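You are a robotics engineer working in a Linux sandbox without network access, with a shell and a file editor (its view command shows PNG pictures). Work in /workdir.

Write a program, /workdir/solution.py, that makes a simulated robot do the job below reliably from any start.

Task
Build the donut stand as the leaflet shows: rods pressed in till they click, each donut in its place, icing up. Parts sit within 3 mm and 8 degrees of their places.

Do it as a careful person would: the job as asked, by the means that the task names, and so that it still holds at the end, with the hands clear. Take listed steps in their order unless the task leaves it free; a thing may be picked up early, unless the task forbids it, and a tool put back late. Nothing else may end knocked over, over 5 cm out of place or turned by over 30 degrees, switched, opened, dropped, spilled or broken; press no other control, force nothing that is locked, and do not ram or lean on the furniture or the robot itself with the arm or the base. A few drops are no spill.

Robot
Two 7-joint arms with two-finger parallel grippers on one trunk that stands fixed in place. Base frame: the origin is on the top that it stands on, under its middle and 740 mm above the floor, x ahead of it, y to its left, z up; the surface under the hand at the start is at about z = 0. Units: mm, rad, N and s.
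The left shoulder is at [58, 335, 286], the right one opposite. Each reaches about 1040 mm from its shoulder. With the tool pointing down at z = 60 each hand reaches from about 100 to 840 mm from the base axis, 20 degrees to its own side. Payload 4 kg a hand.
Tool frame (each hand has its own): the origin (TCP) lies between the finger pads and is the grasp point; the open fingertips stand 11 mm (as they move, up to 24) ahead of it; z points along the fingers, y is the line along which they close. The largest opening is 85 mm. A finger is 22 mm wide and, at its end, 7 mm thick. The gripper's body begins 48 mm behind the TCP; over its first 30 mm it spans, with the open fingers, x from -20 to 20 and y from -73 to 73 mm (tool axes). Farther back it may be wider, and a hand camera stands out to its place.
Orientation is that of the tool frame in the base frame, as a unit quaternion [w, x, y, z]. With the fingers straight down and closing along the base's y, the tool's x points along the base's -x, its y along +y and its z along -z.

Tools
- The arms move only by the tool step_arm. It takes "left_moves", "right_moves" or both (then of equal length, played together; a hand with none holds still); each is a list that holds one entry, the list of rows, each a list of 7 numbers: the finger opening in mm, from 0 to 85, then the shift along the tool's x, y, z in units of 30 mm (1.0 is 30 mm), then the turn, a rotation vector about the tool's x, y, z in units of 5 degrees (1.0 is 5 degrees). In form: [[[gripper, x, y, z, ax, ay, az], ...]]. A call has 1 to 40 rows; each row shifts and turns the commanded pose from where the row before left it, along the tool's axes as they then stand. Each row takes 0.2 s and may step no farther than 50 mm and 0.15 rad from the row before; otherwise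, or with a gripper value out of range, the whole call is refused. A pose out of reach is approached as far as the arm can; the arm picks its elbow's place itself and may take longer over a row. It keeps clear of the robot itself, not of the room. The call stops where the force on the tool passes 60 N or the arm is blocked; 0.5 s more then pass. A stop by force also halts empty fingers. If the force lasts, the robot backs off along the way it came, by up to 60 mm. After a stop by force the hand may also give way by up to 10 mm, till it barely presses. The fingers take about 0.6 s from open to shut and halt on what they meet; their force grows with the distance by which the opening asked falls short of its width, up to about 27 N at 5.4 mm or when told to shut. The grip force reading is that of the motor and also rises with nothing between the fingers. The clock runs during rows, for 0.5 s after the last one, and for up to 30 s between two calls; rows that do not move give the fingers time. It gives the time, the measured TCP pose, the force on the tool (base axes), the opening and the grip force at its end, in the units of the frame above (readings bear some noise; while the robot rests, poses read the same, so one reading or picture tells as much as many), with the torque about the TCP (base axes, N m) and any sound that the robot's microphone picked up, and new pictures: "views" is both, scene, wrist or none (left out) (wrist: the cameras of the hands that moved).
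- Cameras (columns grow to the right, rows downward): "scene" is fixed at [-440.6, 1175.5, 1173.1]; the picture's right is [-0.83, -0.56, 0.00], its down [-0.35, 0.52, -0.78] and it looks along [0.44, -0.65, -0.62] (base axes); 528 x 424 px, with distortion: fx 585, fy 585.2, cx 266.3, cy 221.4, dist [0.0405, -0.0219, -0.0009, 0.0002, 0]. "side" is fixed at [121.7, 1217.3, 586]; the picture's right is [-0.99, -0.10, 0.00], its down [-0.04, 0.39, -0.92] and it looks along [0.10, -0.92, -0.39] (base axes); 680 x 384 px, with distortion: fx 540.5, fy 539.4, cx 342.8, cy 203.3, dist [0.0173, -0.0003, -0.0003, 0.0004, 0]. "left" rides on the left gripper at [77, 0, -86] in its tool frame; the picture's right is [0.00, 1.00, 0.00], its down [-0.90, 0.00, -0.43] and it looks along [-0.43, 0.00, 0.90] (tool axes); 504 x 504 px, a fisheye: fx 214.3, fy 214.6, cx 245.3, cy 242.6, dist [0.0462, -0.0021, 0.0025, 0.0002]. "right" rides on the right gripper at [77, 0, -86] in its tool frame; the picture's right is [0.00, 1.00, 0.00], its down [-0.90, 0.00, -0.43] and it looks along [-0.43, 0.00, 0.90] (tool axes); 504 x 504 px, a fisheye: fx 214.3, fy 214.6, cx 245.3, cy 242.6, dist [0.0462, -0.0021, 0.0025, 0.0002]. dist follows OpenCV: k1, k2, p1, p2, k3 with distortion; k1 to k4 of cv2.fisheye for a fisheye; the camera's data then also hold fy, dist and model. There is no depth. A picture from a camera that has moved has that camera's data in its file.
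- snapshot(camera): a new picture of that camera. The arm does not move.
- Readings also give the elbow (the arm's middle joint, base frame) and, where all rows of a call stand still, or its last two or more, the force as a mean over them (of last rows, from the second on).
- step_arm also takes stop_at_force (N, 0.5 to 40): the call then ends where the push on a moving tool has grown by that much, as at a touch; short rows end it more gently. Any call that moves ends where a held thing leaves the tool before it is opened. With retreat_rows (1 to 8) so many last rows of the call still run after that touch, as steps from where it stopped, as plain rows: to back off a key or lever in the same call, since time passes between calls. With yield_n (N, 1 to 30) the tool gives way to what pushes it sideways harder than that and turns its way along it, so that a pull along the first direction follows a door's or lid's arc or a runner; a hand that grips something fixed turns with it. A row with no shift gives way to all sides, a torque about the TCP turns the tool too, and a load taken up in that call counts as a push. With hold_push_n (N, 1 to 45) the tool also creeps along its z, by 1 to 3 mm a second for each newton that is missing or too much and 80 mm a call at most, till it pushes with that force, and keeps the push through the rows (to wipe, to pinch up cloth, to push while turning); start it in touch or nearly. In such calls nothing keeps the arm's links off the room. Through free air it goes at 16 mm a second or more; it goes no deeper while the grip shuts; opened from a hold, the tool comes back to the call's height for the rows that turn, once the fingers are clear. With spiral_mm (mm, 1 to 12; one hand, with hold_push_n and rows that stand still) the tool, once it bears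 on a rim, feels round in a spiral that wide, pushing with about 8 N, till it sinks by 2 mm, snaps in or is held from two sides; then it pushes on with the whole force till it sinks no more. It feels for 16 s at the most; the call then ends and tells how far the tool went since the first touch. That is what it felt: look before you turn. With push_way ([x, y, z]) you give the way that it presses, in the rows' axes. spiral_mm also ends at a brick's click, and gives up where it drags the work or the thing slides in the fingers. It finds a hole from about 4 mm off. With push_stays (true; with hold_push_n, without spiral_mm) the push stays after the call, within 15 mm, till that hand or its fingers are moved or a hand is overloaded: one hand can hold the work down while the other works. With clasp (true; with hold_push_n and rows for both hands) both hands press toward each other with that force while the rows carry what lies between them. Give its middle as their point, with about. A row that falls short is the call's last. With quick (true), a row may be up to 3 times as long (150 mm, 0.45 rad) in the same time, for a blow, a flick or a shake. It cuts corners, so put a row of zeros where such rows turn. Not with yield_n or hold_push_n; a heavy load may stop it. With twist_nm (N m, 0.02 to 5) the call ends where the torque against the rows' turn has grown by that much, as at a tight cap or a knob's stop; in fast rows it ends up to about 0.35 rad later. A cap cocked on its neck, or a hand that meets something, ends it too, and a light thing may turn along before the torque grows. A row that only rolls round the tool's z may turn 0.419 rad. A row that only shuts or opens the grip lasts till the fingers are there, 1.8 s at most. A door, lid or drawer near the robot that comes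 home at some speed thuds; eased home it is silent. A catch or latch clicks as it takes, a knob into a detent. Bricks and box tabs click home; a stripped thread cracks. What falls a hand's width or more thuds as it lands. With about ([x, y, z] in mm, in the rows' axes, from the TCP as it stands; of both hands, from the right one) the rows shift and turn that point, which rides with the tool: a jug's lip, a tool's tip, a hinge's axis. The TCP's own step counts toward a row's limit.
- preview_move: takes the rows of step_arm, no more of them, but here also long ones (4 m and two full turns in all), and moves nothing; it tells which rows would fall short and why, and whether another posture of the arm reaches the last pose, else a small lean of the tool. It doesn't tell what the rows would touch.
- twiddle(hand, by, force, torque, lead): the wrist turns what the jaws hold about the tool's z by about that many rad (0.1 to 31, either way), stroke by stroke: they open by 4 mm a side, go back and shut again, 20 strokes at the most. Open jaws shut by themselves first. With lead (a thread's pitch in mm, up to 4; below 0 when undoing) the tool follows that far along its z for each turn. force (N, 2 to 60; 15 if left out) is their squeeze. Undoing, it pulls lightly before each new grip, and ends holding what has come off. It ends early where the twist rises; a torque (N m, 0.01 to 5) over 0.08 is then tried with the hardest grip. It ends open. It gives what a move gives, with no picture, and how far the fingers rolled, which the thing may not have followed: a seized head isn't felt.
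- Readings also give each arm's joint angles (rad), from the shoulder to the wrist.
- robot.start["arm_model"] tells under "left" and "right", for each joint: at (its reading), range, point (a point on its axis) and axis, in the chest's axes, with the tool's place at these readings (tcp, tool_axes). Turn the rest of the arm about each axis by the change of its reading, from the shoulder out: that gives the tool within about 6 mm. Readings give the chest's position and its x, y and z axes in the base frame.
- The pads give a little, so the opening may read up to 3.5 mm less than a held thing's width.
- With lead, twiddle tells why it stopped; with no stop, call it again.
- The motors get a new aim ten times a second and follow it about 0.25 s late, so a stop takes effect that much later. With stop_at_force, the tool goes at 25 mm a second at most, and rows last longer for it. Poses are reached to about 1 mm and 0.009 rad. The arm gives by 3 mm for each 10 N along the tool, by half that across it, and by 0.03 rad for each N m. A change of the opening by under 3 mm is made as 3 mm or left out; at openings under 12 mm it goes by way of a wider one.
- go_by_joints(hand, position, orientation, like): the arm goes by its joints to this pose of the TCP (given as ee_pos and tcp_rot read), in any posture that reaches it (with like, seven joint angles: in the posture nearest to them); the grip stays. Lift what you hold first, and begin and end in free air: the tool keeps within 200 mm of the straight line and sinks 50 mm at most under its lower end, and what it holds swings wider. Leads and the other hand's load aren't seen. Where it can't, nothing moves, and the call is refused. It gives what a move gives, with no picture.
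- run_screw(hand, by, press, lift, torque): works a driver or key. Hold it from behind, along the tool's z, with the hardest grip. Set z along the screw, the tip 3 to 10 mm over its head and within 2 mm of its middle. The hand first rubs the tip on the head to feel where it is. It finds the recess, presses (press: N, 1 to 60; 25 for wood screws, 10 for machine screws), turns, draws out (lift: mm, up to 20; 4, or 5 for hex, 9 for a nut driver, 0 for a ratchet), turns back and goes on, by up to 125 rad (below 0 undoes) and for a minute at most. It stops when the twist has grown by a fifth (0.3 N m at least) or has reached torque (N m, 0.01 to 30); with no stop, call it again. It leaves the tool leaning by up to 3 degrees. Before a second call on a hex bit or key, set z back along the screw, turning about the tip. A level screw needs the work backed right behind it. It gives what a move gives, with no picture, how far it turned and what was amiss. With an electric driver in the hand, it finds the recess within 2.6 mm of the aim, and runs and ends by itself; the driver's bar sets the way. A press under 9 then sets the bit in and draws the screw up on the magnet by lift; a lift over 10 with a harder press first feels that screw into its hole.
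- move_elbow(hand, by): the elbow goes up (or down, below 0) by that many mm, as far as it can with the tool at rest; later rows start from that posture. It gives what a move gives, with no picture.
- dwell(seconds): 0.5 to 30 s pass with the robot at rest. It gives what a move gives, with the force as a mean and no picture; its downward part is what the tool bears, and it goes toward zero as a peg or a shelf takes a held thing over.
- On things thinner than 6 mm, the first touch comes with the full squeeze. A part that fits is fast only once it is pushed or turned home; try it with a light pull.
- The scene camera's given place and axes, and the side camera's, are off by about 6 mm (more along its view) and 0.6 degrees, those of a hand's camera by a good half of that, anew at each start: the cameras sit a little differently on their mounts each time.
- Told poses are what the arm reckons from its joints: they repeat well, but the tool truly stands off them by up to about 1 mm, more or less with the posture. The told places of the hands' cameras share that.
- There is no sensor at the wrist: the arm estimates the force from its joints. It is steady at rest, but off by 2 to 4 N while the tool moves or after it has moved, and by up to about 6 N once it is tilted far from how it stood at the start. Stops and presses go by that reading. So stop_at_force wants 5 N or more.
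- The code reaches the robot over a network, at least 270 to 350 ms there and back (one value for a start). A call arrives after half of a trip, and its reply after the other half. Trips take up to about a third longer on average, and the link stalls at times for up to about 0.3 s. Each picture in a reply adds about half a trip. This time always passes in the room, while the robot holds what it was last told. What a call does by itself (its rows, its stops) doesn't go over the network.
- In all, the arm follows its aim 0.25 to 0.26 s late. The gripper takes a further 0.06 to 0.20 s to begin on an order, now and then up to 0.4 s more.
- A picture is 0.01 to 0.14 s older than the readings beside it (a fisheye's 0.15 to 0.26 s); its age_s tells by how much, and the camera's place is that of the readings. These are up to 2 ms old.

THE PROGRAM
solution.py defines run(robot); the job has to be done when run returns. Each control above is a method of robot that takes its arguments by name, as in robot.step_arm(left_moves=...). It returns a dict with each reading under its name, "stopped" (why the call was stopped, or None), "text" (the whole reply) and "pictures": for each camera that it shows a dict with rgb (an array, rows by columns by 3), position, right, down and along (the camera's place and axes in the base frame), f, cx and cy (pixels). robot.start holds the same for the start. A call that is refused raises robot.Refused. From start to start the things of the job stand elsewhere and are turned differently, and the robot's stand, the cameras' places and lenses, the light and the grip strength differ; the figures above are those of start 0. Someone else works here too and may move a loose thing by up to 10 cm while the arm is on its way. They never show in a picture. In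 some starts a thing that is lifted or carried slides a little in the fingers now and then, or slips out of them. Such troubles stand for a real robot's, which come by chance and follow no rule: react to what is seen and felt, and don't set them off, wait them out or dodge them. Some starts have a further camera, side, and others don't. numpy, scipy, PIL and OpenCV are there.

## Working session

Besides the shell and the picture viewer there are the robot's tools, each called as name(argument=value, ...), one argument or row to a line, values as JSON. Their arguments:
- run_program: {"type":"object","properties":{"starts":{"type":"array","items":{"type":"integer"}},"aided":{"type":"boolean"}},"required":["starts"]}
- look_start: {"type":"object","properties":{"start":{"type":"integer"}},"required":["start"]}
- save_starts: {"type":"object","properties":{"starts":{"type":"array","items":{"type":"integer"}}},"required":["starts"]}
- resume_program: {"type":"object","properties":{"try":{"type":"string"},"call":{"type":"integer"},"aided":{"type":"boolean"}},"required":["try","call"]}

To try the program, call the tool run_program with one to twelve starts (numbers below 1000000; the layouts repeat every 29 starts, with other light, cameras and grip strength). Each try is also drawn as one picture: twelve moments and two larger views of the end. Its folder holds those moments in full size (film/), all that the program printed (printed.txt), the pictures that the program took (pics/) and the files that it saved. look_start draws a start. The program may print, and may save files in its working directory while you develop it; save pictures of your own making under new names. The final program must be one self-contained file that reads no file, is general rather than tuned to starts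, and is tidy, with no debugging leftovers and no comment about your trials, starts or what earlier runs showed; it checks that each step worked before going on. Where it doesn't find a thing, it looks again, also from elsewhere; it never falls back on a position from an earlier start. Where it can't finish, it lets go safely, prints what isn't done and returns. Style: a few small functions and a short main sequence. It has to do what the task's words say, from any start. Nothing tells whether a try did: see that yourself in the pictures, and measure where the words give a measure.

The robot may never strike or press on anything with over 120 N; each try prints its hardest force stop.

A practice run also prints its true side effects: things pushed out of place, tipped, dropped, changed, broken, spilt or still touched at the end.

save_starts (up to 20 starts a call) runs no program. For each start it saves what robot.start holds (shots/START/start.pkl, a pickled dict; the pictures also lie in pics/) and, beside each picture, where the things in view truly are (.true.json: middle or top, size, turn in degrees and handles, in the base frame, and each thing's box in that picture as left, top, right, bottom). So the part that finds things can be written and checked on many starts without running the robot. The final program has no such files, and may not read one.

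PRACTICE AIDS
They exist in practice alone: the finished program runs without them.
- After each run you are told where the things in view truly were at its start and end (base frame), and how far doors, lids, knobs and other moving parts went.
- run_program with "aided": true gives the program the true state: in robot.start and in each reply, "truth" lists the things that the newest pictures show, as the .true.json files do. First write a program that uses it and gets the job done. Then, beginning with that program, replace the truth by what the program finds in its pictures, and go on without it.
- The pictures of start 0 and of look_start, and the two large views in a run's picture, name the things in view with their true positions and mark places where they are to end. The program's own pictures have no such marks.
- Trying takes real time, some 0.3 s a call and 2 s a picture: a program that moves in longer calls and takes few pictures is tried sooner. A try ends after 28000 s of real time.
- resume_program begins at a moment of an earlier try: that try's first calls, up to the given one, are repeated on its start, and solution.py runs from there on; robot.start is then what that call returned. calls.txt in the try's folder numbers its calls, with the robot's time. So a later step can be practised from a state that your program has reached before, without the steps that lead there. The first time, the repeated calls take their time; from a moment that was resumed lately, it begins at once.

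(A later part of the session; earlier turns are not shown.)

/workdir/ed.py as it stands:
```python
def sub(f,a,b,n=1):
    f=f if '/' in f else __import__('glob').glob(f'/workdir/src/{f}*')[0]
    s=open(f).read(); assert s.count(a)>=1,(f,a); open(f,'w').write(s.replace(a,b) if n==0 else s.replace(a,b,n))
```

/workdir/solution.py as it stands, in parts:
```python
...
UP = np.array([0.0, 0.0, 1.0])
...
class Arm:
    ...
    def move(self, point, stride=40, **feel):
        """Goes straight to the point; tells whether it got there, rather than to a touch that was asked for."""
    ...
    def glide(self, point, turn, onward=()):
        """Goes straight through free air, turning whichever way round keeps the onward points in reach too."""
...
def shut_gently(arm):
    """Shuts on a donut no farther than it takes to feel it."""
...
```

```bash
cd /workdir; cat src/p8_hand.py; cat build.sh; cat src/dbg.py
```

```text
# ---------------------------------------------------------------- taking a part


@dataclass
class Load:
    """A part in a hand, and the heading from which it was taken; its foot lies at inside, in the tool frame."""
    arm: Arm
    part: Part
    grasp: Grasp
    heading: float
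    inside: np.ndarray

    def foot(self):
        return self.arm.point + self.arm.turn.apply(self.inside)

    def found_at(self, foot):
        self.inside = self.arm.turn.inv().apply(foot - self.arm.point)

    def bring(self, foot, stride=40, **feel):
        """Moves the foot to a point, from where the readings put it now."""
        return self.arm.move(self.arm.aim + foot - self.foot(), stride, **feel)

    def sightings(self):
        """Where a donut shows between the fingers."""
        if self.part.kind != 'donut':
            return []
        return [place for _, place in spot_rings(self.arm.look(), self.part.name, self.foot() + 21 * UP, 10)]

    def is_there(self):
        """A donut is held so lightly that it may be seen where it is not felt."""
        return self.arm.holds() or bool(self.sightings())


def options(bench, goal):
    """Ways to take a part for a goal, as cost, side, part, grasp and approach; little room at either end costs."""
    parts, found = [part for part in bench.loose if part.name == goal.name], []
    for side, grasp in itertools.product(SIGN, grasps(parts[0]) if parts else []):
        settings = setting(side, goal, grasp, bench.built, bench.blocks(parts[0] if goal.home else None))
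        cost = grasp.cost + 0.3 * (side != bench.busy) + 0.5 * bench.setbacks[goal.name, side, grasp.pitch]
        for part in parts if settings else []:
            blocks, headings = bench.blocks(part), (0, 180) if part.lying else grasp.headings
            for way in filter(None, (approach(side, part, grasp, heading, blocks) for heading in headings)):
                onward = min(s.cost + turning_cost(part, way.heading, s.heading) for s in settings)
                found.append((cost + way.cost + onward, side, part, grasp, way))
    return [choice for choice in found if choice[0] < np.inf]


def measure_lean(picture, rod):
    """A rod that has been handled may lean in its hole."""
    score, top = spot_rod_end(picture, rod.along(1), True)
    note('lean', score, top - rod.along(1))
    if score < 0.5 or apart(top, rod.foot) > rod.height / 11:
        raise Trouble('it does not stand where it was sought')
    if apart(top, rod.foot) > 3:
        pivot = rod.foot + 8 * UP
        rod.axis = unit(top - pivot)
        rod.foot = pivot - 8 * rod.axis


def measure_ring(picture, part, reach):
    """Where a disc or donut is, within reach of where it is thought to be."""
    found = spot_rings(picture, part.name, part.foot + UP * min(part.height, 21), reach)
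    if not found:
        raise Trouble('it is not where it should be')
    guess = Part(part.name, np.array([*found[0][1][:2], part.foot[2]]))
    pose, share = fit(picture, [(outline(guess, picture), None, 1)], [*guess.foot[:2], 0, guess.foot[2]],
                      [2, 2, 0.01, 0.3], (4, 2))
    note('ring', found[0][0], guess.foot - part.foot, pose[[0, 1, 3]] - part.foot, share)
    return np.array([*pose[:2], part.foot[2]]) if share > 0.4 else guess.foot


def reach_round(arm, part, low, up):
    """Lowers the open fingers round the part; beside one that lies they feel for the ground. Gives their place."""
    arm.move(low + 55 * up)
    arm.move(low + 40 * up)
    if not arm.move(arm.aim + low + 8 * part.lying * up - arm.point, 10, stop_at_force=7):
        raise Trouble('the fingers met something')
    if part.lying:
        low = low if arm.sink(15) else arm.point + 1.2 * UP
        arm.move(low)
    return low


def shut_gently(arm):
    """Shuts on a donut no farther than it takes to feel it."""
    for opening in (49, 47.5, 46):
        arm.grip(opening + 9, opening + 6, opening + 3, opening)
        felt = np.mean([arm.rest() for _ in range(4)])
        note('felt', opening, arm.width, felt)
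        if felt > 0.7:
            break


def close_on(bench, arm, part, grasp, way):
    """Shuts the fingers on the part and lifts it."""
    (low, turn), up = grasp.pose(part, way.heading), UP if part.lying else part.axis
    arm.face(turn)
    low = reach_round(arm, part, low, up)
    if part.is_ring and apart(measure_ring(bench.look(arm, part), part, 15), part.foot) > 4:
        raise Trouble('it is not between the fingers')
    if part.kind == 'donut':
        shut_gently(arm)
    else:
        arm.grip(0)
        arm.rest()
    note('grip', arm.width, arm.squeeze, arm.point - low)
    if not arm.holds() or not -12 < arm.width - grasp.width < 3:
        arm.grip(grasp.opening)
        raise Trouble('the fingers missed it')
    foot = low - (turn * attitude(0, grasp.pitch).inv()).apply(grasp.offset)
    bench.load = arm.load = Load(arm, part, grasp, way.heading, arm.turn.inv().apply(foot - arm.point) * [1, 0, 1])
    bench.loose.remove(part)
    arm.move(low + 25 * up, 8)
    arm.move(arm.aim + way.clear - way.low - 25 * UP)
    arm.move(way.top)


def go_over(bench, choices):
    """Brings an open hand over a part by the cheapest choice that the arm can do; gives arm, part, grasp and way."""
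    for _, side, part, grasp, way in sorted(choices, key=lambda choice: choice[0])[:6]:
        note('take', part.name, side, grasp.pitch, grasp.width, way.heading, way.cost)
        arm = bench.use(side)
        arm.grip(grasp.opening)
        if way.reached_by(arm):
            return arm, part, grasp, way
    raise Trouble('it is not to be seen, or no hand has room at it')


def take(bench, goal):
    arm, part, grasp, way = go_over(bench, options(bench, goal))
    arm.move(way.low + 70 * UP)
    if part.is_ring:
        part.foot = measure_ring(bench.look(arm, part), part, 25)
    elif not part.lying:
        if apart(part.foot, goal.foot) > 10 and not bench.measure('rack', bench.look(arm)):
            raise Trouble('the rack is not where it was')
        if part.kind == 'rod' and bench.setbacks[part.name]:
            measure_lean(arm.look(), part)
    close_on(bench, arm, part, grasp, way)


# ---------------------------------------------------------------- setting a part

# where to try for a hole, in turn, with x along the hand's heading
TRIES = sorted(np.vstack([[0, 0, 0], field(-2.6, 2.6, -2.6, 2.6, 1.29)]), key=lambda p: np.hypot(p[0], 1.3 * p[1]))[:22]


def touch_down(load, spot):
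    """Touches a rod down on a level spot, to learn how far it stands out of the fingers."""
    load.bring(spot + 28 * UP)
    if load.bring(spot - 10 * UP, CREEP, stop_at_force=TOUCH):
        raise Trouble('the rod does not touch down')
    note('touch', load.foot() - spot, load.arm.force)
    load.found_at(np.array([*load.foot()[:2], spot[2]]))
    load.bring(spot + 4 * UP)


def follow_foot(load):
    """A rod that was picked up lying is held by the pads' corners, and swings a little at each touch."""
    score, foot = spot_rod_end(load.arm.look(), load.foot(), False)
    note('follow', score, spin(-heading_of(load.arm.turn)).apply(foot - load.foot()))
    if score > 0.6:
        load.found_at(foot)


def measure_foot(load):
    """Looks at a held rod's foot against the white base."""
    picture, (x, y, z) = load.arm.look(), load.foot()
    pose, share = fit(picture, [(outline(Part(load.part.name, load.foot()), picture), BLUE, 1)], [x, y, 0, z],
                      [2, 2, 0.01, 0.01], (4, 2))
    note('foot', spin(-heading_of(load.arm.turn)).apply(pose[[0, 1, 3]] - [x, y, z]), share)
    if share > 0.5:
        load.found_at(pose[[0, 1, 3]])


def thread(load, mouth, depth, above=12):
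    """Lowers the foot through the mouth; where it lands on the rim, lifts it and tries a little aside.

    Tells whether it then came to bear on something, short of the depth."""
    arm = load.arm
    for offset in TRIES:
        if load.part.lying and load.part.kind == 'rod':
            follow_foot(load)
        spot = mouth + spin(heading_of(arm.facing)).apply(offset)
        load.bring(spot + above * UP)
        free = load.bring(spot - 5 * UP, CREEP, stop_at_force=TOUCH) and arm.sink(depth - 5)
        sunk = mouth[2] - load.foot()[2]
        note('tried', offset, spin(-heading_of(arm.facing)).apply(load.foot() - mouth), depth, arm.force)
        if free or sunk > 6:
            return not free
        above = 4 - sunk
        arm.move(arm.aim + 4 * UP)
    raise Trouble('it does not go in')


def release(bench):
    arm = bench.load.arm
    arm.grip(bench.load.grasp.opening)
    bench.load = None
    arm.move(arm.aim + 15 * UP, 8)


def set_rod(bench, goal, way, mouth):
    """Presses it down till it clicks; if that takes much, it slides up in the fingers till the palm bears on it."""
    load, arm = bench.load, bench.load.arm
    touch_down(load, mouth + arm.facing.apply([0, 15, 0]))
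    measure_foot(load)
    arm.clicks = 0
    thread(load, mouth, BASE_TOP - SEAT + 3, above=4)
    if not arm.clicks and load.foot()[2] > SEAT + 3.5:
        raise Trouble('it jams in the bush')
    while not arm.clicks:
        if arm.force[2] > 55 or arm.point[2] + 48 < goal.height:
            raise Trouble('it did not click')
        arm.move(arm.aim - 3 * UP)
    note('pressed', arm.point, arm.force)
    arm.move(arm.point)
    release(bench)


def set_ring(bench, goal, way, mouth):
    """Leads it down its rod and looks whether it lies in its place; if it slips on the way, it gets there too."""
    load, arm = bench.load, bench.load.arm
    ahead = spin(heading_of(arm.turn)).apply([1, 0, 0])
    for place in load.sightings()[:1]:
        note('sighted', (place - load.foot()) @ ahead)
        load.found_at(load.foot() + 0.5 * ((place - load.foot()) @ ahead) * ahead)
    level = (way.low - load.grasp.offset)[2] + (0.5 if goal.kind == 'disc' else 1.5)
    try:
        thread(load, mouth, mouth[2] - level)
        for _ in range(3):
            if load.foot()[2] > level + 4:
                note('bound', load.foot()[2] - level, arm.force)
                arm.sink(arm.aim[2] - arm.point[2] + load.foot()[2] - level)
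    except Slipped:
        print(f'The {goal.name} slipped as it was led down.')
    release(bench)
    arm.move(np.array([*arm.aim[:2], way.clear[2]]))
    measure_ring(arm.look(), goal, 8)


def set_finial(bench, goal, way, mouth):
    try:
        if not thread(bench.load, mouth, CAP_DEPTH + 5):
            raise Trouble('it does not come to rest on its rod')
    except Slipped:
        print(f'The {goal.name} slipped as it was set on.')
    release(bench)


def square(bench, finial):
    """Pinches a finial's flat figure, which turns it true to the base; tells whether it is there."""
    figure = Part(finial.name, finial.foot + spin(finial.yaw).apply([0, -6.7, 0]), finial.yaw,
                  Rot.from_euler('xz', [-FIGURE_LEAN, finial.yaw], degrees=True).apply(UP))
    pinches = [Grasp(p, tip_offset(p, 3, 48), 3, 34, cost=abs(p) / 50) for p in FINIAL_PITCHES]
    arm, _, pinch, way = go_over(bench, [
        (way.cost + pinch.cost + 0.5 * (side != bench.busy), side, figure, pinch, way)
        for side, pinch, heading in itertools.product(SIGN, pinches, (0, 180))
        if (way := approach(side, figure, pinch, heading, bench.blocks(finial)))])
    if not arm.move(way.low, 10, stop_at_force=7):
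        raise Trouble('the fingers met something')
    arm.grip(0)
    note('pinch', arm.width, arm.squeeze, arm.force)
    there = 0.8 < arm.width < 9
    arm.grip(pinch.opening)
    way.leave(arm)
    return there


def set_sign(bench, goal, way, mouth):
    if not thread(bench.load, mouth, BASE_TOP - SEAT + 5):
        raise Trouble('it does not come to rest in the slot')
    release(bench)


def carry(bench, goal, grasp):
    """Brings the load above its goal; gives the way by which it is to go down."""
    load = bench.load
    ways = setting(load.arm.side, goal, grasp, bench.built, bench.blocks())
    costs = [way.cost + turning_cost(load.part, load.heading, way.heading) for way in ways]
    for k in np.argsort(costs)[:5]:
        note('set', ways[k].heading, costs[k])
        if costs[k] < np.inf and ways[k].reached_by(load.arm):
            return ways[k]
    raise Trouble('its place is out of reach')


def build_in(bench, place):
    """Carries the load to its place, measures the base once more, and sets it there."""
    load, goal = bench.load, bench.goal(bench.load.part.name, place)
    arm, way = load.arm, carry(bench, goal, load.grasp)
    level = max([rod.along(1)[2] for rod in bench.built if apart(rod.foot, goal.foot) < 10], default=BASE_TOP)
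    load.bring(np.array([*goal.foot[:2], level + (55 if level == BASE_TOP else 35)]))
    bench.measure('base', bench.look(arm).behind([Part(goal.name, load.foot(), goal.yaw)]))
    goal = bench.goal(goal.name, place)
    arm.face(load.grasp.pose(goal, way.heading)[1])
    setter = {'rod': set_rod, 'finial': set_finial, 'sign': set_sign}.get(goal.kind, set_ring)
    setter(bench, goal, way, np.array([*goal.foot[:2], level]))
    bench.built.append(goal)
    way.leave(arm)
    if goal.kind == 'rod':
        bench.measure('base', bench.look(arm), least=3)
    if goal.kind == 'finial' and not square(bench, goal):
        bench.built.remove(goal)
        raise Trouble('it is not on its rod')


#!/bin/bash
# ./build.sh [final] | [RUN STEP [COUNT]]
cd /workdir
if [ "$1" = final ]; then cat src/p[0-9]*.py | grep -v '^ *note(' | sed -e :a -e '/^\n*$/{$d;N;ba' -e '}' > solution.py; exit; fi
cat src/p[0-9]*.py > solution.py
python3 - "$@" >> solution.py <<'P'
import sys,pickle,glob
a=sys.argv[1:]; R=None; C=0
if a and a[0]!='-':
    d=glob.glob(f'/workdir/runs/{a[0]}*')[0]; R=pickle.load(open(d+'/states.pkl','rb'))[int(a[1])]
    L=open(d+'/log.txt').read().split('\n'); T=[l.split()[1] for l in L if l.startswith(f'#{R[0]} ')][0]
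    print('resume',d,'log call',R[0],T,[l for l in open(d+'/calls.txt').read().split('\n') if l and abs(float(l.split()[1])-float(T[1:]))<0.6],file=sys.stderr)
if len(a)>2: C=int(a[2])
if len(a)>3: R=(int(a[3]),R[1],a[4])
print(f'RESUME={R!r}\nCOUNT={C}')
P
cat src/dbg.py >> solution.py
python3 -m py_compile solution.py


import pickle as _pk, traceback as _tb
_LOG=open('log.txt','w'); _DATA=[]; _S={'n':0,'t':0,'bench':None}
_SKIP=('chest','ee_pos','tcp_rot','wrist_force','ft_torque','gripper_width','finger_force','time_s','elbow','joint angles','joints allow','mean force')
def _f(a):
    if isinstance(a,(np.ndarray,list,tuple)): return '['+' '.join(_f(x) for x in a)+']'
    return f'{a:.2f}' if isinstance(a,(float,np.floating)) else str(a)
def _r(v): return ' '.join(f'{x:.1f}' for x in v)
def note(*a): _LOG.write(f"#{_S['n']} t{_S['t']:.0f} "+' '.join(_f(x) for x in a)+'\n'); _LOG.flush()
class _Spy:
    def __init__(s,r): s.r=r; s.start=r.start; s.Refused=r.Refused
    def __getattr__(s,k):
        def call(**kw):
            try: rep=getattr(s.r,k)(**kw)
            except s.Refused as e: _S['n']+=1; note('REFUSED',k,e); raise
            _S['n']+=1; _S['t']=rep.get('time_s',_S['t']); _S['truth']=rep.get('truth')
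            if k!='snapshot':
                x=' | '.join(l.split('; the comm')[0] for l in rep['text'].split('\n') if l.strip() and not any(q in l for q in _SKIP))
                side=kw.get('hand') or ('left' if 'left_moves' in kw else 'right' if 'right_moves' in kw else _S['bench'].busy)
                if k!='preview_move': note(' .',k[:4],side[0],_r(rep[side+'_ee_pos']),'F',_r(rep[side+'_wrist_force']),'w',rep[side+'_gripper_width'],rep[side+'_finger_force'],_r(rep[side+'_joint angles'])+' e%.0f'%rep[side+'_elbow'][2],x[:400])
                else: note(' . preview',x[:200])
            return rep
        return call
_look=Arm.look
def _spy_look(arm):
    p=_look(arm); b=_S['bench']
    _DATA.append(dict(n=_S['n'],side=arm.side,pic=p.shot,point=arm.point,turn=arm.turn.as_quat(),width=arm.width,mounting=arm.mounting.copy(),truth=_S['truth'],base=b.base,rack=b.rack,
        loose=[(q.name,q.foot.copy(),q.yaw) for q in b.loose],built=[(q.name,q.foot.copy(),q.yaw) for q in b.built],step=_S.get('step')))
    note('picture',len(_DATA)-1)
    return p
Arm.look=_spy_look
_init=Bench.__init__
def _spy_init(b,r): _init(b,r); _S['bench']=b
Bench.__init__=_spy_init
_STATES={}
def _state(b):
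    P=lambda ps:[(q.name,q.foot.tolist(),float(q.yaw)) for q in ps]
    return dict(arms={k:(a.aim.tolist(),a.facing.as_quat().tolist(),float(a.opening),a.mounting.tolist()) for k,a in b.arms.items()},
        base=b.base.tolist(),rack=b.rack.tolist(),busy=b.busy,loose=P(b.loose),built=P(b.built),fences=[tuple(map(float,f)) for f in b.fences],tray=[t.tolist() for t in b.tray])
_do=do_step
_FIRST=len(RESUME[1]['built']) if RESUME else 0
def do_step(b,name,place):
    k=_S['k']=_S.get('k',-1)+1
    if k<_FIRST or COUNT and k>=_FIRST+COUNT: return
    _S['step']=(name,place); _STATES[len(b.built)]=(_S['n'],_state(b)); _pk.dump(_STATES,open('states.pkl','wb'))
    note('STEP',len(b.built),name,place)
    if RESUME and len(RESUME)>2 and k==_FIRST:
        for a in b.arms.values(): a.aim,a.facing,a.opening=a.point,a.turn,float(np.clip(a.width,0,85))
        b.busy=RESUME[2]; b.setbacks[name]+=1
        try: free_hand(b); make_good(b,name,place)
        except Trouble as t: note('TROUBLE',t); free_hand(b)
    return _do(b,name,place)
if RESUME:
    _S['n']=RESUME[0]
    def survey(b):
        st=RESUME[1]
        for k,(aim,q,o,m) in st['arms'].items():
            a=b.arms[k]; a.aim,a.facing,a.opening=np.array(aim),Rot.from_quat(q),o; a.mounting[:]=m
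        b.base,b.rack,b.busy,b.fences=np.array(st['base']),np.array(st['rack']),st['busy'],st['fences']
        b.tray=[np.array(t) for t in st.get('tray',[])]
        b.loose,b.built=([Part(n,np.array(f),y) for n,f,y in st[k]] for k in ('loose','built'))
_run=run
def run(robot):
    try: _run(_Spy(robot))
    except Exception: print(_tb.format_exc()[-900:])
    finally: _pk.dump(_DATA,open('data.pkl','wb'))
```

```bash
cd /workdir; for d in runs/044*; do echo == $d; grep -n "STEP 0 strawberry" $d/log.txt; awk '/STEP 0 strawberry/,/picture 1[89]/' $d/log.txt | cut -c1-200 | grep -v "dwel\|preview every" | head -44; done
```

```text
== runs/044_start1
71:#65 t188 STEP 0 strawberry
#65 t188 STEP 0 strawberry
#65 t188 take strawberry right -48 54 0 1.06
#66 t192  . step r 290.0 -258.2 250.0 F 0.5 1.7 -1.5 w 67.20 0.00 -1.4 0.4 -1.5 2.1 -0.1 1.1 1.9 e678 
#67 t199  . go_b r 195.2 181.6 244.5 F 2.3 0.6 0.8 w 67.20 0.00 0.7 1.0 -0.6 1.0 -0.3 1.7 2.0 e525 
#69 t201  . step r 218.5 214.0 90.0 F 1.2 0.5 0.6 w 67.20 0.20 0.8 1.2 -0.5 0.8 -0.2 1.5 2.1 e421 
#70 t202  . step r 218.5 212.9 99.8 F 0.3 1.4 -1.9 w 67.20 0.00 0.8 1.2 -0.5 0.9 -0.2 1.6 2.1 e429 
#71 t202 picture 15
#71 t202 ring 0.96 [-1.50 0.00 0.00] [-1.04 0.02 3.89] 0.98
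#72 t203  . step r 218.4 213.0 99.5 F 0.4 1.3 -1.8 w 67.20 0.00 0.8 1.2 -0.5 0.9 -0.2 1.6 2.1 e429 
#73 t204  . step r 216.9 212.7 84.2 F 0.2 -0.3 0.6 w 67.20 0.10 0.8 1.3 -0.5 0.9 -0.2 1.5 2.1 e421 
#74 t205  . step r 217.6 212.9 69.9 F 0.1 0.6 0.5 w 67.20 0.00 0.8 1.3 -0.5 0.9 -0.2 1.5 2.1 e412 
#75 t207  . step r 216.9 214.3 29.5 F 1.4 1.3 2.0 w 67.20 0.10 0.8 1.3 -0.5 0.8 -0.2 1.5 2.2 e385 
#76 t207 picture 16
#76 t207 ring 0.89 [0.00 0.00 0.00] [-0.22 -0.13 2.54] 0.73
#77 t210  . step r 217.1 213.5 30.0 F 1.2 1.5 2.7 w 49.10 1.60 0.8 1.3 -0.5 0.9 -0.2 1.5 2.2 e386 
#81 t216 felt 49 49.10 2.28
#81 t216 grip 49.10 2.30 [-0.31 0.17 0.36]
#82 t218  . step r 217.0 213.2 55.1 F 1.8 1.4 -1.2 w 49.10 1.70 0.8 1.3 -0.5 0.9 -0.2 1.5 2.2 e403 
#83 t219  . step r 218.1 213.3 89.7 F 1.8 0.6 -0.4 w 49.10 1.70 0.8 1.2 -0.5 0.9 -0.2 1.5 2.1 e425 
#84 t221  . step r 195.8 181.5 245.2 F 1.6 0.4 0.2 w 49.10 1.70 0.7 1.0 -0.6 1.0 -0.3 1.7 2.0 e527 
#84 t221 set 20 0.85
#85 t226  . go_b r 220.8 216.7 253.5 F 1.2 -2.4 0.0 w 49.10 1.80 1.6 0.5 -0.0 1.6 0.9 1.0 1.3 e650 
#87 t227  . step r 221.3 216.1 98.1 F 1.1 -1.1 1.3 w 49.10 1.90 1.7 0.8 0.1 1.8 1.1 0.7 0.9 e585 
#88 t230  . step r 221.7 217.1 38.9 F 0.7 -2.9 3.4 w 49.10 2.00 1.7 0.9 0.1 1.8 1.2 0.7 0.8 e546 
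#90 t232  . step r 221.5 216.6 38.7 F 0.7 -2.7 1.6 w 66.80 0.20 1.7 0.9 0.1 1.8 1.2 0.7 0.8 e546 
#92 t234  . step r 225.5 218.4 43.7 F 0.8 -0.8 -1.0 w 66.80 0.00 1.1 0.9 -0.5 1.5 0.8 0.9 1.5 e546 
#93 t236  . step r 225.6 218.4 44.2 F 1.1 -0.9 0.7 w 48.70 1.90 1.1 0.9 -0.5 1.5 0.8 0.9 1.5 e546 
#97 t242 felt 49 49.10 2.00
#99 t244  . step r 222.1 216.2 38.0 F 1.5 -2.8 1.3 w 48.70 1.70 1.7 0.9 0.2 1.8 1.2 0.6 0.8 e545 
#100 t246  . step r 221.1 217.1 38.9 F 1.7 -3.1 1.2 w 66.80 0.00 1.7 0.9 0.2 1.8 1.2 0.6 0.8 e545 
#101 t247  . step r 221.2 217.0 53.7 F 0.4 -2.5 -0.3 w 66.80 0.00 1.7 0.9 0.2 1.8 1.1 0.6 0.8 e556 
#102 t248  . step r 221.2 216.3 98.3 F 0.1 -1.8 -0.6 w 66.80 0.00 1.7 0.8 0.1 1.7 1.1 0.7 1.0 e585 
#103 t250  . step r 221.1 216.1 253.7 F 1.9 -1.6 -0.8 w 66.80 0.00 1.6 0.5 -0.0 1.6 0.9 1.0 1.4 e650 
#104 t257  . go_b r 330.0 -619.9 330.0 F 1.2 0.3 0.9 w 66.80 0.20 -0.8 0.2 0.1 1.5 -0.0 1.4 0.8 e697 
#105 t257 picture 17
#106 t262  . go_b r 329.7 -199.8 330.1 F 1.2 -1.3 -0.5 w 66.80 0.00 0.1 -0.0 -0.3 1.8 -0.0 1.4 -0.4 e707 
#107 t262 picture 18
== runs/044_start3
71:#65 t182 STEP 0 strawberry
#65 t182 STEP 0 strawberry
#65 t182 take strawberry right -42 54 340 1.03
#66 t187  . step r 226.7 -440.3 250.0 F 0.5 -2.3 -1.9 w 67.10 0.00 0.5 -0.4 1.4 2.2 -0.1 1.2 2.0 e681 
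#67 t193  . go_b r 326.6 12.1 245.5 F 1.1 1.2 -2.4 w 67.10 0.00 0.2 0.8 -0.7 1.4 -0.2 1.5 2.1 e595 
#69 t195  . step r 325.9 12.6 90.0 F 1.3 2.0 -0.4 w 67.10 0.10 0.2 1.0 -0.6 1.5 -0.1 1.2 2.2 e520 
#70 t196  . step r 326.3 12.4 100.2 F -0.6 0.3 -2.3 w 67.10 0.10 0.2 1.0 -0.6 1.5 -0.1 1.2 2.2 e527 
#71 t196 picture 15
#71 t196 ring 0.95 [0.00 0.00 0.00] [-0.80 -0.28 1.82] 0.94
#72 t198  . step r 326.0 12.3 100.3 F 0.0 0.9 -2.0 w 67.10 0.10 0.2 1.0 -0.6 1.5 -0.1 1.2 2.2 e527 
#73 t199  . step r 325.8 11.9 85.4 F 1.0 0.9 -1.6 w 67.10 0.10 0.2 1.0 -0.6 1.5 -0.1 1.2 2.2 e518 
#74 t200  . step r 325.5 11.9 70.9 F 1.3 1.8 -2.4 w 67.10 0.10 0.2 1.0 -0.6 1.5 -0.1 1.1 2.2 e510 
#75 t202  . step r 326.1 11.3 29.6 F -0.2 -0.1 -1.0 w 67.10 0.00 0.2 1.1 -0.6 1.5 -0.1 1.1 2.2 e483 
#76 t202 picture 16
#76 t202 ring 0.85 [0.00 1.50 0.00] [0.46 0.16 3.23] 0.75
#77 t205  . step r 326.2 11.5 30.1 F -0.2 -0.1 -0.3 w 49.70 0.70 0.2 1.1 -0.6 1.5 -0.1 1.1 2.2 e483 
#81 t212 felt 49 49.70 1.20
#81 t212 grip 49.70 1.20 [0.37 -0.28 -0.21]
#82 t214  . step r 325.5 11.8 55.8 F 1.1 0.3 -2.0 w 49.70 0.80 0.2 1.0 -0.6 1.5 -0.1 1.1 2.2 e500 
#83 t215  . step r 326.0 12.0 90.4 F 0.0 1.2 -2.6 w 49.70 0.60 0.2 1.0 -0.6 1.5 -0.1 1.2 2.2 e522 
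#84 t216  . step r 326.6 11.8 245.4 F 1.0 1.0 -1.7 w 49.90 1.70 0.2 0.8 -0.7 1.4 -0.2 1.5 2.1 e595 
#84 t216 set 20 1.10
#85 t222  . go_b r 330.5 17.9 253.4 F 1.0 -3.6 -0.6 w 49.70 1.10 0.4 0.4 -1.2 2.2 1.5 1.1 0.9 e674 
#87 t225  . step r 330.3 17.4 98.5 F 2.5 -2.0 -0.3 w 49.70 1.40 0.8 0.9 -0.9 2.4 1.9 1.4 0.4 e554 
#88 t227  . step r 329.4 17.5 38.8 F 1.2 -0.5 0.7 w 49.70 1.40 0.8 1.1 -0.8 2.4 2.1 1.5 0.2 e484 stopped in row 7 (right hand): the held thing left the tool
#89 t228  . step r 330.2 17.5 38.6 F 0.8 -1.8 -0.7 w 49.90 0.90 0.8 1.1 -0.8 2.4 2.1 1.5 0.2 e484 
#91 t230  . step r 330.2 17.6 38.6 F 0.9 -1.9 -0.4 w 67.60 0.00 0.8 1.1 -0.8 2.4 2.1 1.5 0.2 e484 
#93 t233  . step r 335.9 19.7 44.0 F -0.4 -1.4 0.0 w 67.60 0.00 0.3 0.9 -1.0 2.0 1.3 0.9 1.3 e539 
#94 t235  . step r 335.9 19.9 45.2 F 0.2 -1.0 1.3 w 48.90 2.20 0.3 0.9 -1.0 2.0 1.3 0.9 1.3 e540 
#98 t242 felt 49 48.90 2.52
#100 t245  . step r 330.0 18.3 38.5 F 0.8 -2.8 -1.5 w 48.90 2.00 0.8 1.1 -0.8 2.4 2.1 1.5 0.2 e476 
#101 t246  . step r 330.1 17.5 38.2 F 0.7 -2.6 -1.0 w 67.60 0.00 0.8 1.1 -0.8 2.4 2.1 1.5 0.2 e476 
#102 t248  . step r 330.0 17.0 53.5 F 0.2 -3.0 -1.0 w 67.60 0.10 0.8 1.1 -0.8 2.4 2.1 1.5 0.3 e494 
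#103 t249  . step r 330.5 17.2 99.0 F 1.4 -2.3 -1.6 w 67.60 0.00 0.7 0.9 -0.9 2.4 1.9 1.4 0.4 e545 
#104 t250  . step r 329.2 18.0 253.7 F -0.6 -2.5 -1.4 w 67.60 0.10 0.4 0.4 -1.3 2.2 1.5 1.2 0.9 e668 
#105 t256  . go_b r 330.1 -620.5 330.5 F 0.0 0.3 0.0 w 67.60 0.00 -0.8 0.2 0.0 1.5 -0.0 1.4 0.8 e697 
#106 t256 picture 17
#107 t261  . go_b r 329.8 -200.0 330.0 F 0.4 -1.1 -0.8 w 67.60 0.00 0.1 -0.0 -0.3 1.8 -0.0 1.4 -0.4 e707 
#108 t261 picture 18
```

```bash
cd /workdir; cat src/p3_picture.py src/p4_find.py src/p5_edges.py
```

```text
# ---------------------------------------------------------------- pictures


class Picture:
    """A hand camera's picture, with what the hand and other things hide in it."""

    def __init__(self, shot, arm):
        self.shot, self.mounting = shot, arm.mounting
        rgb = cv2.GaussianBlur(shot['rgb'].astype(np.float32), (0, 0), 0.6)
        grey = (rgb.min(2) > 0.72 * rgb.max(2)) & (rgb.min(2) > 80) & (rgb.max(2) < 245)
        tint = np.median(rgb[grey] / rgb[grey].mean(1, keepdims=True), 0)
        self.rgb = np.maximum(rgb / tint.astype(np.float32), rgb * (rgb > 245))
        self.open = np.zeros(rgb.shape[:2], np.uint8)
        cv2.circle(self.open, (round(shot['cx']), round(shot['cy'])), 240, 1, -1)
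        for piece in gripper(arm.width):
            self.hide(arm.point + arm.turn.apply(piece))

    def pose(self, mounting=None):
        """The camera's place and axes, corrected by its mounting error (mm, degrees)."""
        error = self.mounting if mounting is None else mounting
        axes = np.array([self.shot['right'], self.shot['down'], self.shot['along']], float)
        return self.shot['position'] + error[:3] @ axes, Rot.from_rotvec(-error[3:], degrees=True).as_matrix() @ axes

    def project(self, points, mounting=None):
        place, axes = self.pose(mounting)
        local = (points - place) @ axes.T
        off = np.hypot(local[..., 0], local[..., 1]) + 1e-9
        angle = np.arctan2(off, local[..., 2])
        bent = angle * np.polyval([*self.shot['dist'][::-1], 1], np.minimum(angle, 1.6) ** 2) / off
        return local[..., :2] * bent[..., None] * [self.shot['f'], self.shot['fy']] + [self.shot['cx'], self.shot['cy']]

    def hide(self, points):
        cv2.fillConvexPoly(self.open, cv2.convexHull(self.project(points).round().astype(np.int32)), 0)

    def behind(self, parts):
        """Marks what the parts hide."""
        for part in parts:
            for shell in part.shells():
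                self.hide(shell)
        return self

    def read(self, pixels):
        """Colours at the pixels, and whether each is in plain view."""
        grid = pixels.reshape(-1, pixels.shape[-2], 2).astype(np.float32)
        values = cv2.remap(self.rgb, grid, None, cv2.INTER_LINEAR)
        seen = cv2.remap(self.open, grid, None, cv2.INTER_NEAREST) > 0
        return values.reshape(*pixels.shape[:-1], -1), seen.reshape(pixels.shape[:-1])

    def plan(self, middle, reach, cell):
        """The level plane round the middle as seen from above: its points, colours and what is seen."""
        ticks = np.arange(-reach, reach + cell / 2, cell)
        points = middle + np.stack([*np.meshgrid(ticks, ticks), np.zeros((len(ticks),) * 2)], -1)
        return points, *self.read(self.project(points))


# ---------------------------------------------------------------- finding things by colour

# log red/green, log blue/green, least and most brightness
COLOURS = {
    'strawberry': (0.5, 0.13, 90, 300), 'vanilla': (0.06, -0.12, 110, 300), 'chocolate': (0.41, -0.21, 40, 190),
    'dough': (0.36, -0.53, 90, 300), 'disc': (0.23, -0.38, 105, 300), 'rack': (0.2, -0.14, 35, 135),
}


def field(x0, x1, y0, y1, pitch=6):
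    xs, ys = (np.linspace(a, b, int((b - a) / pitch) + 1) for a, b in ((x0, x1), (y0, y1)))
    return np.array([(x, y, 0) for x in xs for y in ys])


def border(x0, x1, y0, y1, pitch=6):
    points = field(x0, x1, y0, y1, pitch)
    return points[np.isin(points[:, 0], (x0, x1)) | np.isin(points[:, 1], (y0, y1))]


def likeness(rgb, name):
    """How much each pixel looks like the named thing, 0 to 1; glare may have paled its colour."""
    *hue, least, most = COLOURS[name]
    logs, bright, hue = np.log(rgb + 3), rgb.max(-1), np.array(hue)
    colour = logs[..., ::2] - logs[..., 1:2]
    depth = np.clip(colour @ hue / (hue @ hue), np.interp(bright, [225, 265], [1, 0.65]), 1.3)
    off = np.linalg.norm(colour - depth[..., None] * hue, axis=-1) / (0.055 + 0.13 * np.linalg.norm(hue))
    return np.clip(1.6 - off, 0, 1) * np.clip(np.minimum(bright - least, most - bright) / 20, 0, 1)


def search(picture, layers, marks, middle, reach, yaws=(0,), cell=3.0):
    """Scores a pattern of marks (points, layer, weight) at all places; gives places, scores and yaws."""
    half = int(max(np.linalg.norm(points, axis=1).max() for points, _, _ in marks) / cell) + 2
    places, rgb, seen = picture.plan(middle, (round(reach / cell) + half) * cell, cell)
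    maps = np.dstack(layers(rgb, seen)).astype(np.float32)
    scores = []
    for yaw in yaws:
        kernel = np.zeros((2 * half + 1, 2 * half + 1, maps.shape[2]), np.float32)
        for points, layer, weight in marks:
            x, y, _ = (spin(yaw).apply(points) / cell + half).round().astype(int).T
            np.add.at(kernel, (y, x, layer), weight / len(points))
        scores.append(cv2.matchTemplate(maps, kernel, cv2.TM_CCORR))
    places = places[half:-half, half:-half]
    on_bench = (places[..., 0] > 40) & (places[..., 0] < 500)
    return places, np.max(scores, 0) * on_bench, np.array(yaws)[np.argmax(scores, 0)]


def best_frame(places, scores, yaws):
    best = np.unravel_index(scores.argmax(), scores.shape)
    return scores[best], np.array([*places[best][:2], yaws[best]], float)


def spot_base(picture, middle, reach, yaws=range(0, 360, 3)):
    """A white slab with three dark bushes and a dark slot; gives a score and its frame."""
    bushes = np.vstack([circle(3, 6) + [*bush, 0] for bush in BUSHES.values()])
    marks = [(field(-135, 135, -35, 55, 15), 0, 0.5), (border(-138, 138, -62, 61), 0, 1.0),
             (border(-153, 153, -76, 76), 0, -0.6), (field(-34, 34, -54, -48, 3), 0, -0.5), (bushes, 0, -0.4)]
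    return best_frame(*search(picture, lambda rgb, seen: [np.where(seen, np.minimum(rgb[..., 2] / 210, 1), 0.6)],
                              marks, np.array([*middle[:2], BASE_TOP]), reach, yaws))


def spot_rack(picture, middle, reach, yaws=range(0, 360, 4)):
    """A dark wooden board, at first with three oak discs across it; gives a score and its frame."""
    discs = np.vstack([circle(16, 10) + [x, 0, 0] for x in (-75, 0, 75)])
    marks = [(field(-95, 95, -130, 78, 15), 0, 0.5), (border(-98, 98, -134, 81), 0, 0.5),
             (border(-112, 112, -148, 95), 0, -0.5), (discs, 1, 0.5)]
    return best_frame(*search(picture, lambda rgb, seen: [likeness(rgb, 'rack') * seen, likeness(rgb, 'disc') * seen],
                              marks, np.array([*middle[:2], RACK_TOP + 3]), reach, yaws))


def spot_rings(picture, name, middle, reach):
    """The discs, or donuts of one icing, whose tops lie at the middle's height; gives scores and places."""
    body = np.vstack([circle(radius, 36) for radius in (11, 15, 19, 22, 24)])
    marks = [(body, 0, 1.0), (np.vstack([circle(30, 36), circle(34, 36)]), 0, -1.0), (circle(1.5, 4), 0, -0.25)]
    places, scores, _ = search(picture, lambda rgb, seen: [np.where(seen, likeness(cv2.medianBlur(rgb, 5), name), 0.2)],
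                               marks, middle, reach, cell=1.5)
    scores = cv2.GaussianBlur(scores, (0, 0), 1)
    peaks = (scores == cv2.dilate(scores, np.ones((35, 35)))) & (scores > 0.3)
    return sorted(zip(scores[peaks], places[peaks]), key=lambda found: -found[0])


def brass(rgb):
    return np.clip(2 * np.log((rgb[..., 0] + rgb[..., 1] + 10) / (2 * rgb[..., 2] + 10)) - 0.8, 0, 1)


def spot_rod_end(picture, end, is_top):
    """An end of an upright rod, which may glare; gives a score and its place."""
    def layers(rgb, seen):
        return [np.where(seen, np.maximum(brass(rgb), np.clip((rgb[..., 1] - 215) / 30, 0, 0.8)), 0.2)]

    tip, out = circle(1, 16)[circle(1, 16)[:, 0] > 0], (end - picture.pose()[0]) * (1 if is_top else -1)
    sides = np.vstack([field(-16, 0, y, y, 1) for y in (-5.5, 5.5)])
    marks = [(field(-16, 0, -2.5, 2.5, 1), 0, 0.65), (sides, 0, -0.65), (2.5 * tip, 0, 0.35), (5.5 * tip, 0, -0.35)]
    score, frame = best_frame(*search(picture, layers, marks, end, 22, bearing_of(out) + np.arange(-30, 31, 10), 0.7))
    return score, np.array([*frame[:2], end[2]]) + unit(out * [1, 1, 0]) * is_top


def spot_bar(picture, length, middle, reach, yaws=range(0, 180, 3), cell=2.0):
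    """A brass bar, as it shows on the level of the middle; gives a score and its frame."""
    def layers(rgb, seen):
        return [np.where(seen, np.clip((rgb[..., 1] - rgb[..., 2] - 12) / 30, 0, 1), 0.1)]

    marks = [(field(1 - length / 2, length / 2 - 1, -2.5, 2.5, 1), 0, 1.0),
             (np.vstack([field(-length / 2, length / 2, y, y, 1) for y in (-10, 10)]), 0, -1.0)]
    return best_frame(*search(picture, layers, marks, middle, reach, yaws, cell))


def spot_bar_ends(picture, length, middle):
    """Where a fallen rod's ends show on the level of the middle; if it is propped up, it seems longer or shorter."""
    def fullest(spans, *where):
        return max(((*spot_bar(picture, span, *where), span) for span in spans), key=lambda f: (f[0] - 0.35) * f[2])

    _, frame, span = fullest(length * np.arange(0.6, 1.7, 0.08), middle, 60)
    score, frame, span = fullest(span + np.arange(-10, 11, 2), at(frame, middle * UP), 10,
                                 frame[2] + np.arange(-3, 3.1, 0.5), 0.8)
    return score, at(frame, [[x, 0, middle[2]] for x in (-span / 2, span / 2)])


# ---------------------------------------------------------------- measuring things by their edges


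def round_edge(centre, radius, count=24):
    """An edge as rows of a point, its outward way and its way along."""
    out = circle(1, count)
    return np.stack([centre + radius * out, out, np.cross(UP, out)], 1)


def straight_edge(start, end, out, pitch=4):
    start, end = np.array(start, float), np.array(end, float)
    points = np.linspace(start, end, int(np.linalg.norm(end - start) / pitch) + 3)[1:-1]
    return np.stack(np.broadcast_arrays(points, np.array(out, float), unit(end - start)), 1)


def square_edge(x0, x1, y0, y1, z, pitch=4):
    return np.vstack([straight_edge((x0, y, z), (x1, y, z), (0, s, 0), pitch) for y, s in ((y0, -1), (y1, 1))] +
                     [straight_edge((x, y0, z), (x, y1, z), (s, 0, 0), pitch) for x, s in ((x0, -1), (x1, 1))])


def placed(edge, pose):
    """The edge moved to a pose: x, y, yaw and a rise."""
    moved = edge @ spin(pose[2]).as_matrix().T
    moved[:, 0] += [pose[0], pose[1], pose[3]]
    return moved


def faces_camera(edge, pose, picture):
    """For each point of a slab's top edge, whether the side face under it is turned to the camera."""
    moved = placed(edge, pose)
    return ((picture.pose()[0] - moved[:, 0]) * moved[:, 1]).sum(1) > 0


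def outline(part, picture):
    """The edge of a round part as the camera sees it, in the part's own frame."""
    edge = round_edge([0, 0, 0], 1, 48)
    out = edge[:, 1]
    sight = part.foot + part.width / 2 * out + min(part.height, 22) / 2 * UP - picture.pose()[0]
    normal = unit(out - UP * (out * sight).sum(1, keepdims=True) / sight[:, 2:])
    if part.kind == 'donut':
        bulge = np.array([10.5, 10.5, 13])
        edge[:, 0] = 16 * out + 13 * UP + unit(normal * bulge) * bulge
    elif part.kind == 'rod':
        edge[:, 0] = 3.3 * out
    else:
        edge[:, 0] = part.width / 2 * out + UP * min(part.height, 22) * (normal[:, 2:] > 0)
    edge[:, 1] = normal
    return edge[normal[:, 2] < 0] if part.kind == 'rod' else edge


def trace(picture, edge, reach, rise):
    """Finds the edge in the picture, up to reach pixels across it: pixels, normals, and which are sound.

    Across it, outward, the colours weighted by rise grow; with no rise any change of colour counts."""
    pixels = picture.project(edge[:, 0])
    normals = unit(picture.project(edge[:, 0] + 0.1 * edge[:, 2]) - pixels)[:, ::-1] * [1, -1]
    normals *= np.sign(((picture.project(edge[:, 0] + 0.1 * edge[:, 1]) - pixels) * normals).sum(1))[:, None]
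    steps = np.arange(-reach - 1, reach + 1.1, 0.5)
    rgb, seen = picture.read(pixels[:, None] + steps[:, None] * normals[:, None])
    change = rgb[:, 4:] - rgb[:, :-4]
    change = np.linalg.norm(change, axis=2) / 1.7 if rise is None else change @ rise
    best = change[:, 1:-1].argmax(1) + 1
    before, peak, after = (change[np.arange(len(best)), best + k] for k in (-1, 0, 1))
    offset = steps[best + 2] + 0.25 * (before - after) / np.minimum(before - 2 * peak + after, -1e-6)
    sound = (peak > 14) & (peak >= before) & (peak >= after)
    return pixels + offset[:, None] * normals, normals, sound & seen.all(1), seen.all(1)


def misfit(picture, edge, traced, mounting=None):
    pixels, normals, sound, _ = traced
    return ((picture.project(edge[sound, 0], mounting) - pixels[sound]) * normals[sound]).sum(1)


def fit(picture, edges, guess, leeway, reaches=(5, 3, 2)):
    """Fits a thing's edges (edge, rise, weight) from a guessed pose that may be off by about leeway.

    Gives the pose and the share of the edge in view that was found."""
    guess, leeway = np.array(guess, float), np.array(leeway, float)
    pose, edges = guess, [edge for edge in edges if len(edge[0])]
    for reach in reaches:
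        traces = [trace(picture, placed(edge, pose), reach, rise) for edge, rise, _ in edges]

        def errors(shift):
            return [misfit(picture, placed(edge, guess + shift * leeway), traced) * weight
                    for (edge, _, weight), traced in zip(edges, traces)]

        shift = least_squares(lambda s: np.concatenate([*errors(s), 0.5 * s]), (pose - guess) / leeway,
                              loss='soft_l1' if reach > 2 else 'cauchy', f_scale=0.5, x_scale=1 / leeway).x
        pose = guess + shift * leeway
    found = sum((abs(error) < 0.9 * weight).sum() for error, (_, _, weight) in zip(errors(shift), edges))
    return pose, found / max(sum(traced[3].sum() for traced in traces), 0.2 * sum(len(e[0]) for e in edges))


BRASS_EDGE = np.vstack([square_edge(-38.7, 38.7, SLOT[1] - 6.7, SLOT[1] + 6.7, BASE_TOP, 3)] +
                       [round_edge([*bush, BASE_TOP], 8.3) for bush in BUSHES.values()])
BASE_EDGE = square_edge(-144.2, 144.2, -66.85, 66.85, BASE_TOP, 6)
RACK_EDGE = square_edge(-104.3, 104.3, -138.7, 89.2, RACK_TOP)
RED, GREEN, BLUE = np.eye(3)


def fit_base(picture, guess):
    far_edge = BASE_EDGE[~faces_camera(BASE_EDGE, guess, picture)]
    edges = [(BRASS_EDGE, BLUE, 1), (far_edge, -(RED + GREEN + BLUE) / 3, 0.7)]
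    return fit(picture, edges, guess, [2, 2, 0.5, 1], (4, 2))


def fit_rack(picture, guess):
    edge = RACK_EDGE.copy()
    edge[faces_camera(edge, guess, picture), 0, 2] = 0
    return fit(picture, [(edge, BLUE, 1)], guess, [4, 4, 2, 0.5], (7, 4, 2))


def locate(picture, frame, fit_slab, spot_slab):
    """A slab's frame and the share of its edge that was found; if much is missed, it is sought round about."""
    pose, share = fit_slab(picture, [*frame, 0])
    if share < 0.85:
        rough = spot_slab(picture, frame, 110, frame[2] + np.arange(-30, 31, 3))[1]
        shifts = itertools.product((0, -9, 9), (0, -9, 9), (0, -4, 4))
        best, most = max((fit_slab(picture, [*(start + shift), 0]) for shift in shifts for start in (frame, rough)),
                         key=lambda found: found[1])
        if most > max(0.6, share + 0.1):
            pose, share = fit_slab(picture, [*best[:3], 0])
    return pose[:3], share


def calibrate(pictures, frames):
    """The camera's mounting error and the base's frame, from views of the base's brass from several sides."""
    traces = [trace(p, placed(BRASS_EDGE, pose), 2, BLUE) for p, pose in zip(pictures, frames)]

    def errors(x):
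        mounting, frame, slips = x[:6], x[6:9], x[9:].reshape(-1, 4)
        views = [misfit(picture, placed(BRASS_EDGE, np.append(frame, 0) + slip * [1, 1, 0.15, 1]), traced, mounting)
                 for picture, traced, slip in zip(pictures, traces, slips)]
        return np.concatenate([*views, 1.0 * x[9:], 0.15 * mounting[:3], 1.0 * mounting[3:]])

    start = np.concatenate([np.zeros(6), frames[0][:3], np.zeros(4 * len(pictures))])
    start = least_squares(errors, start).x
    x = least_squares(errors, start, loss='soft_l1', f_scale=0.5).x
    return x[:6], x[6:9]
```

```bash
cd /workdir; python3 - <<'E'
from ed import sub
sub('p9','''    shut_gently(arm)
    arm.glide(way.low, way.turn)
''','''    shut_gently(arm)
    arm.move(arm.aim + 8 * UP)
    arm.glide(way.low + 8 * UP, way.turn)
    arm.move(way.low + 3 * UP)
''')
sub('p9','for p in (pitch + 90, 12))','for p in (pitch + 90, pitch + 52))')
E
./build.sh - 0 0 && cat exp_flip.py >> solution.py; python3 -m py_compile solution.py
```

```text
(no output)
```

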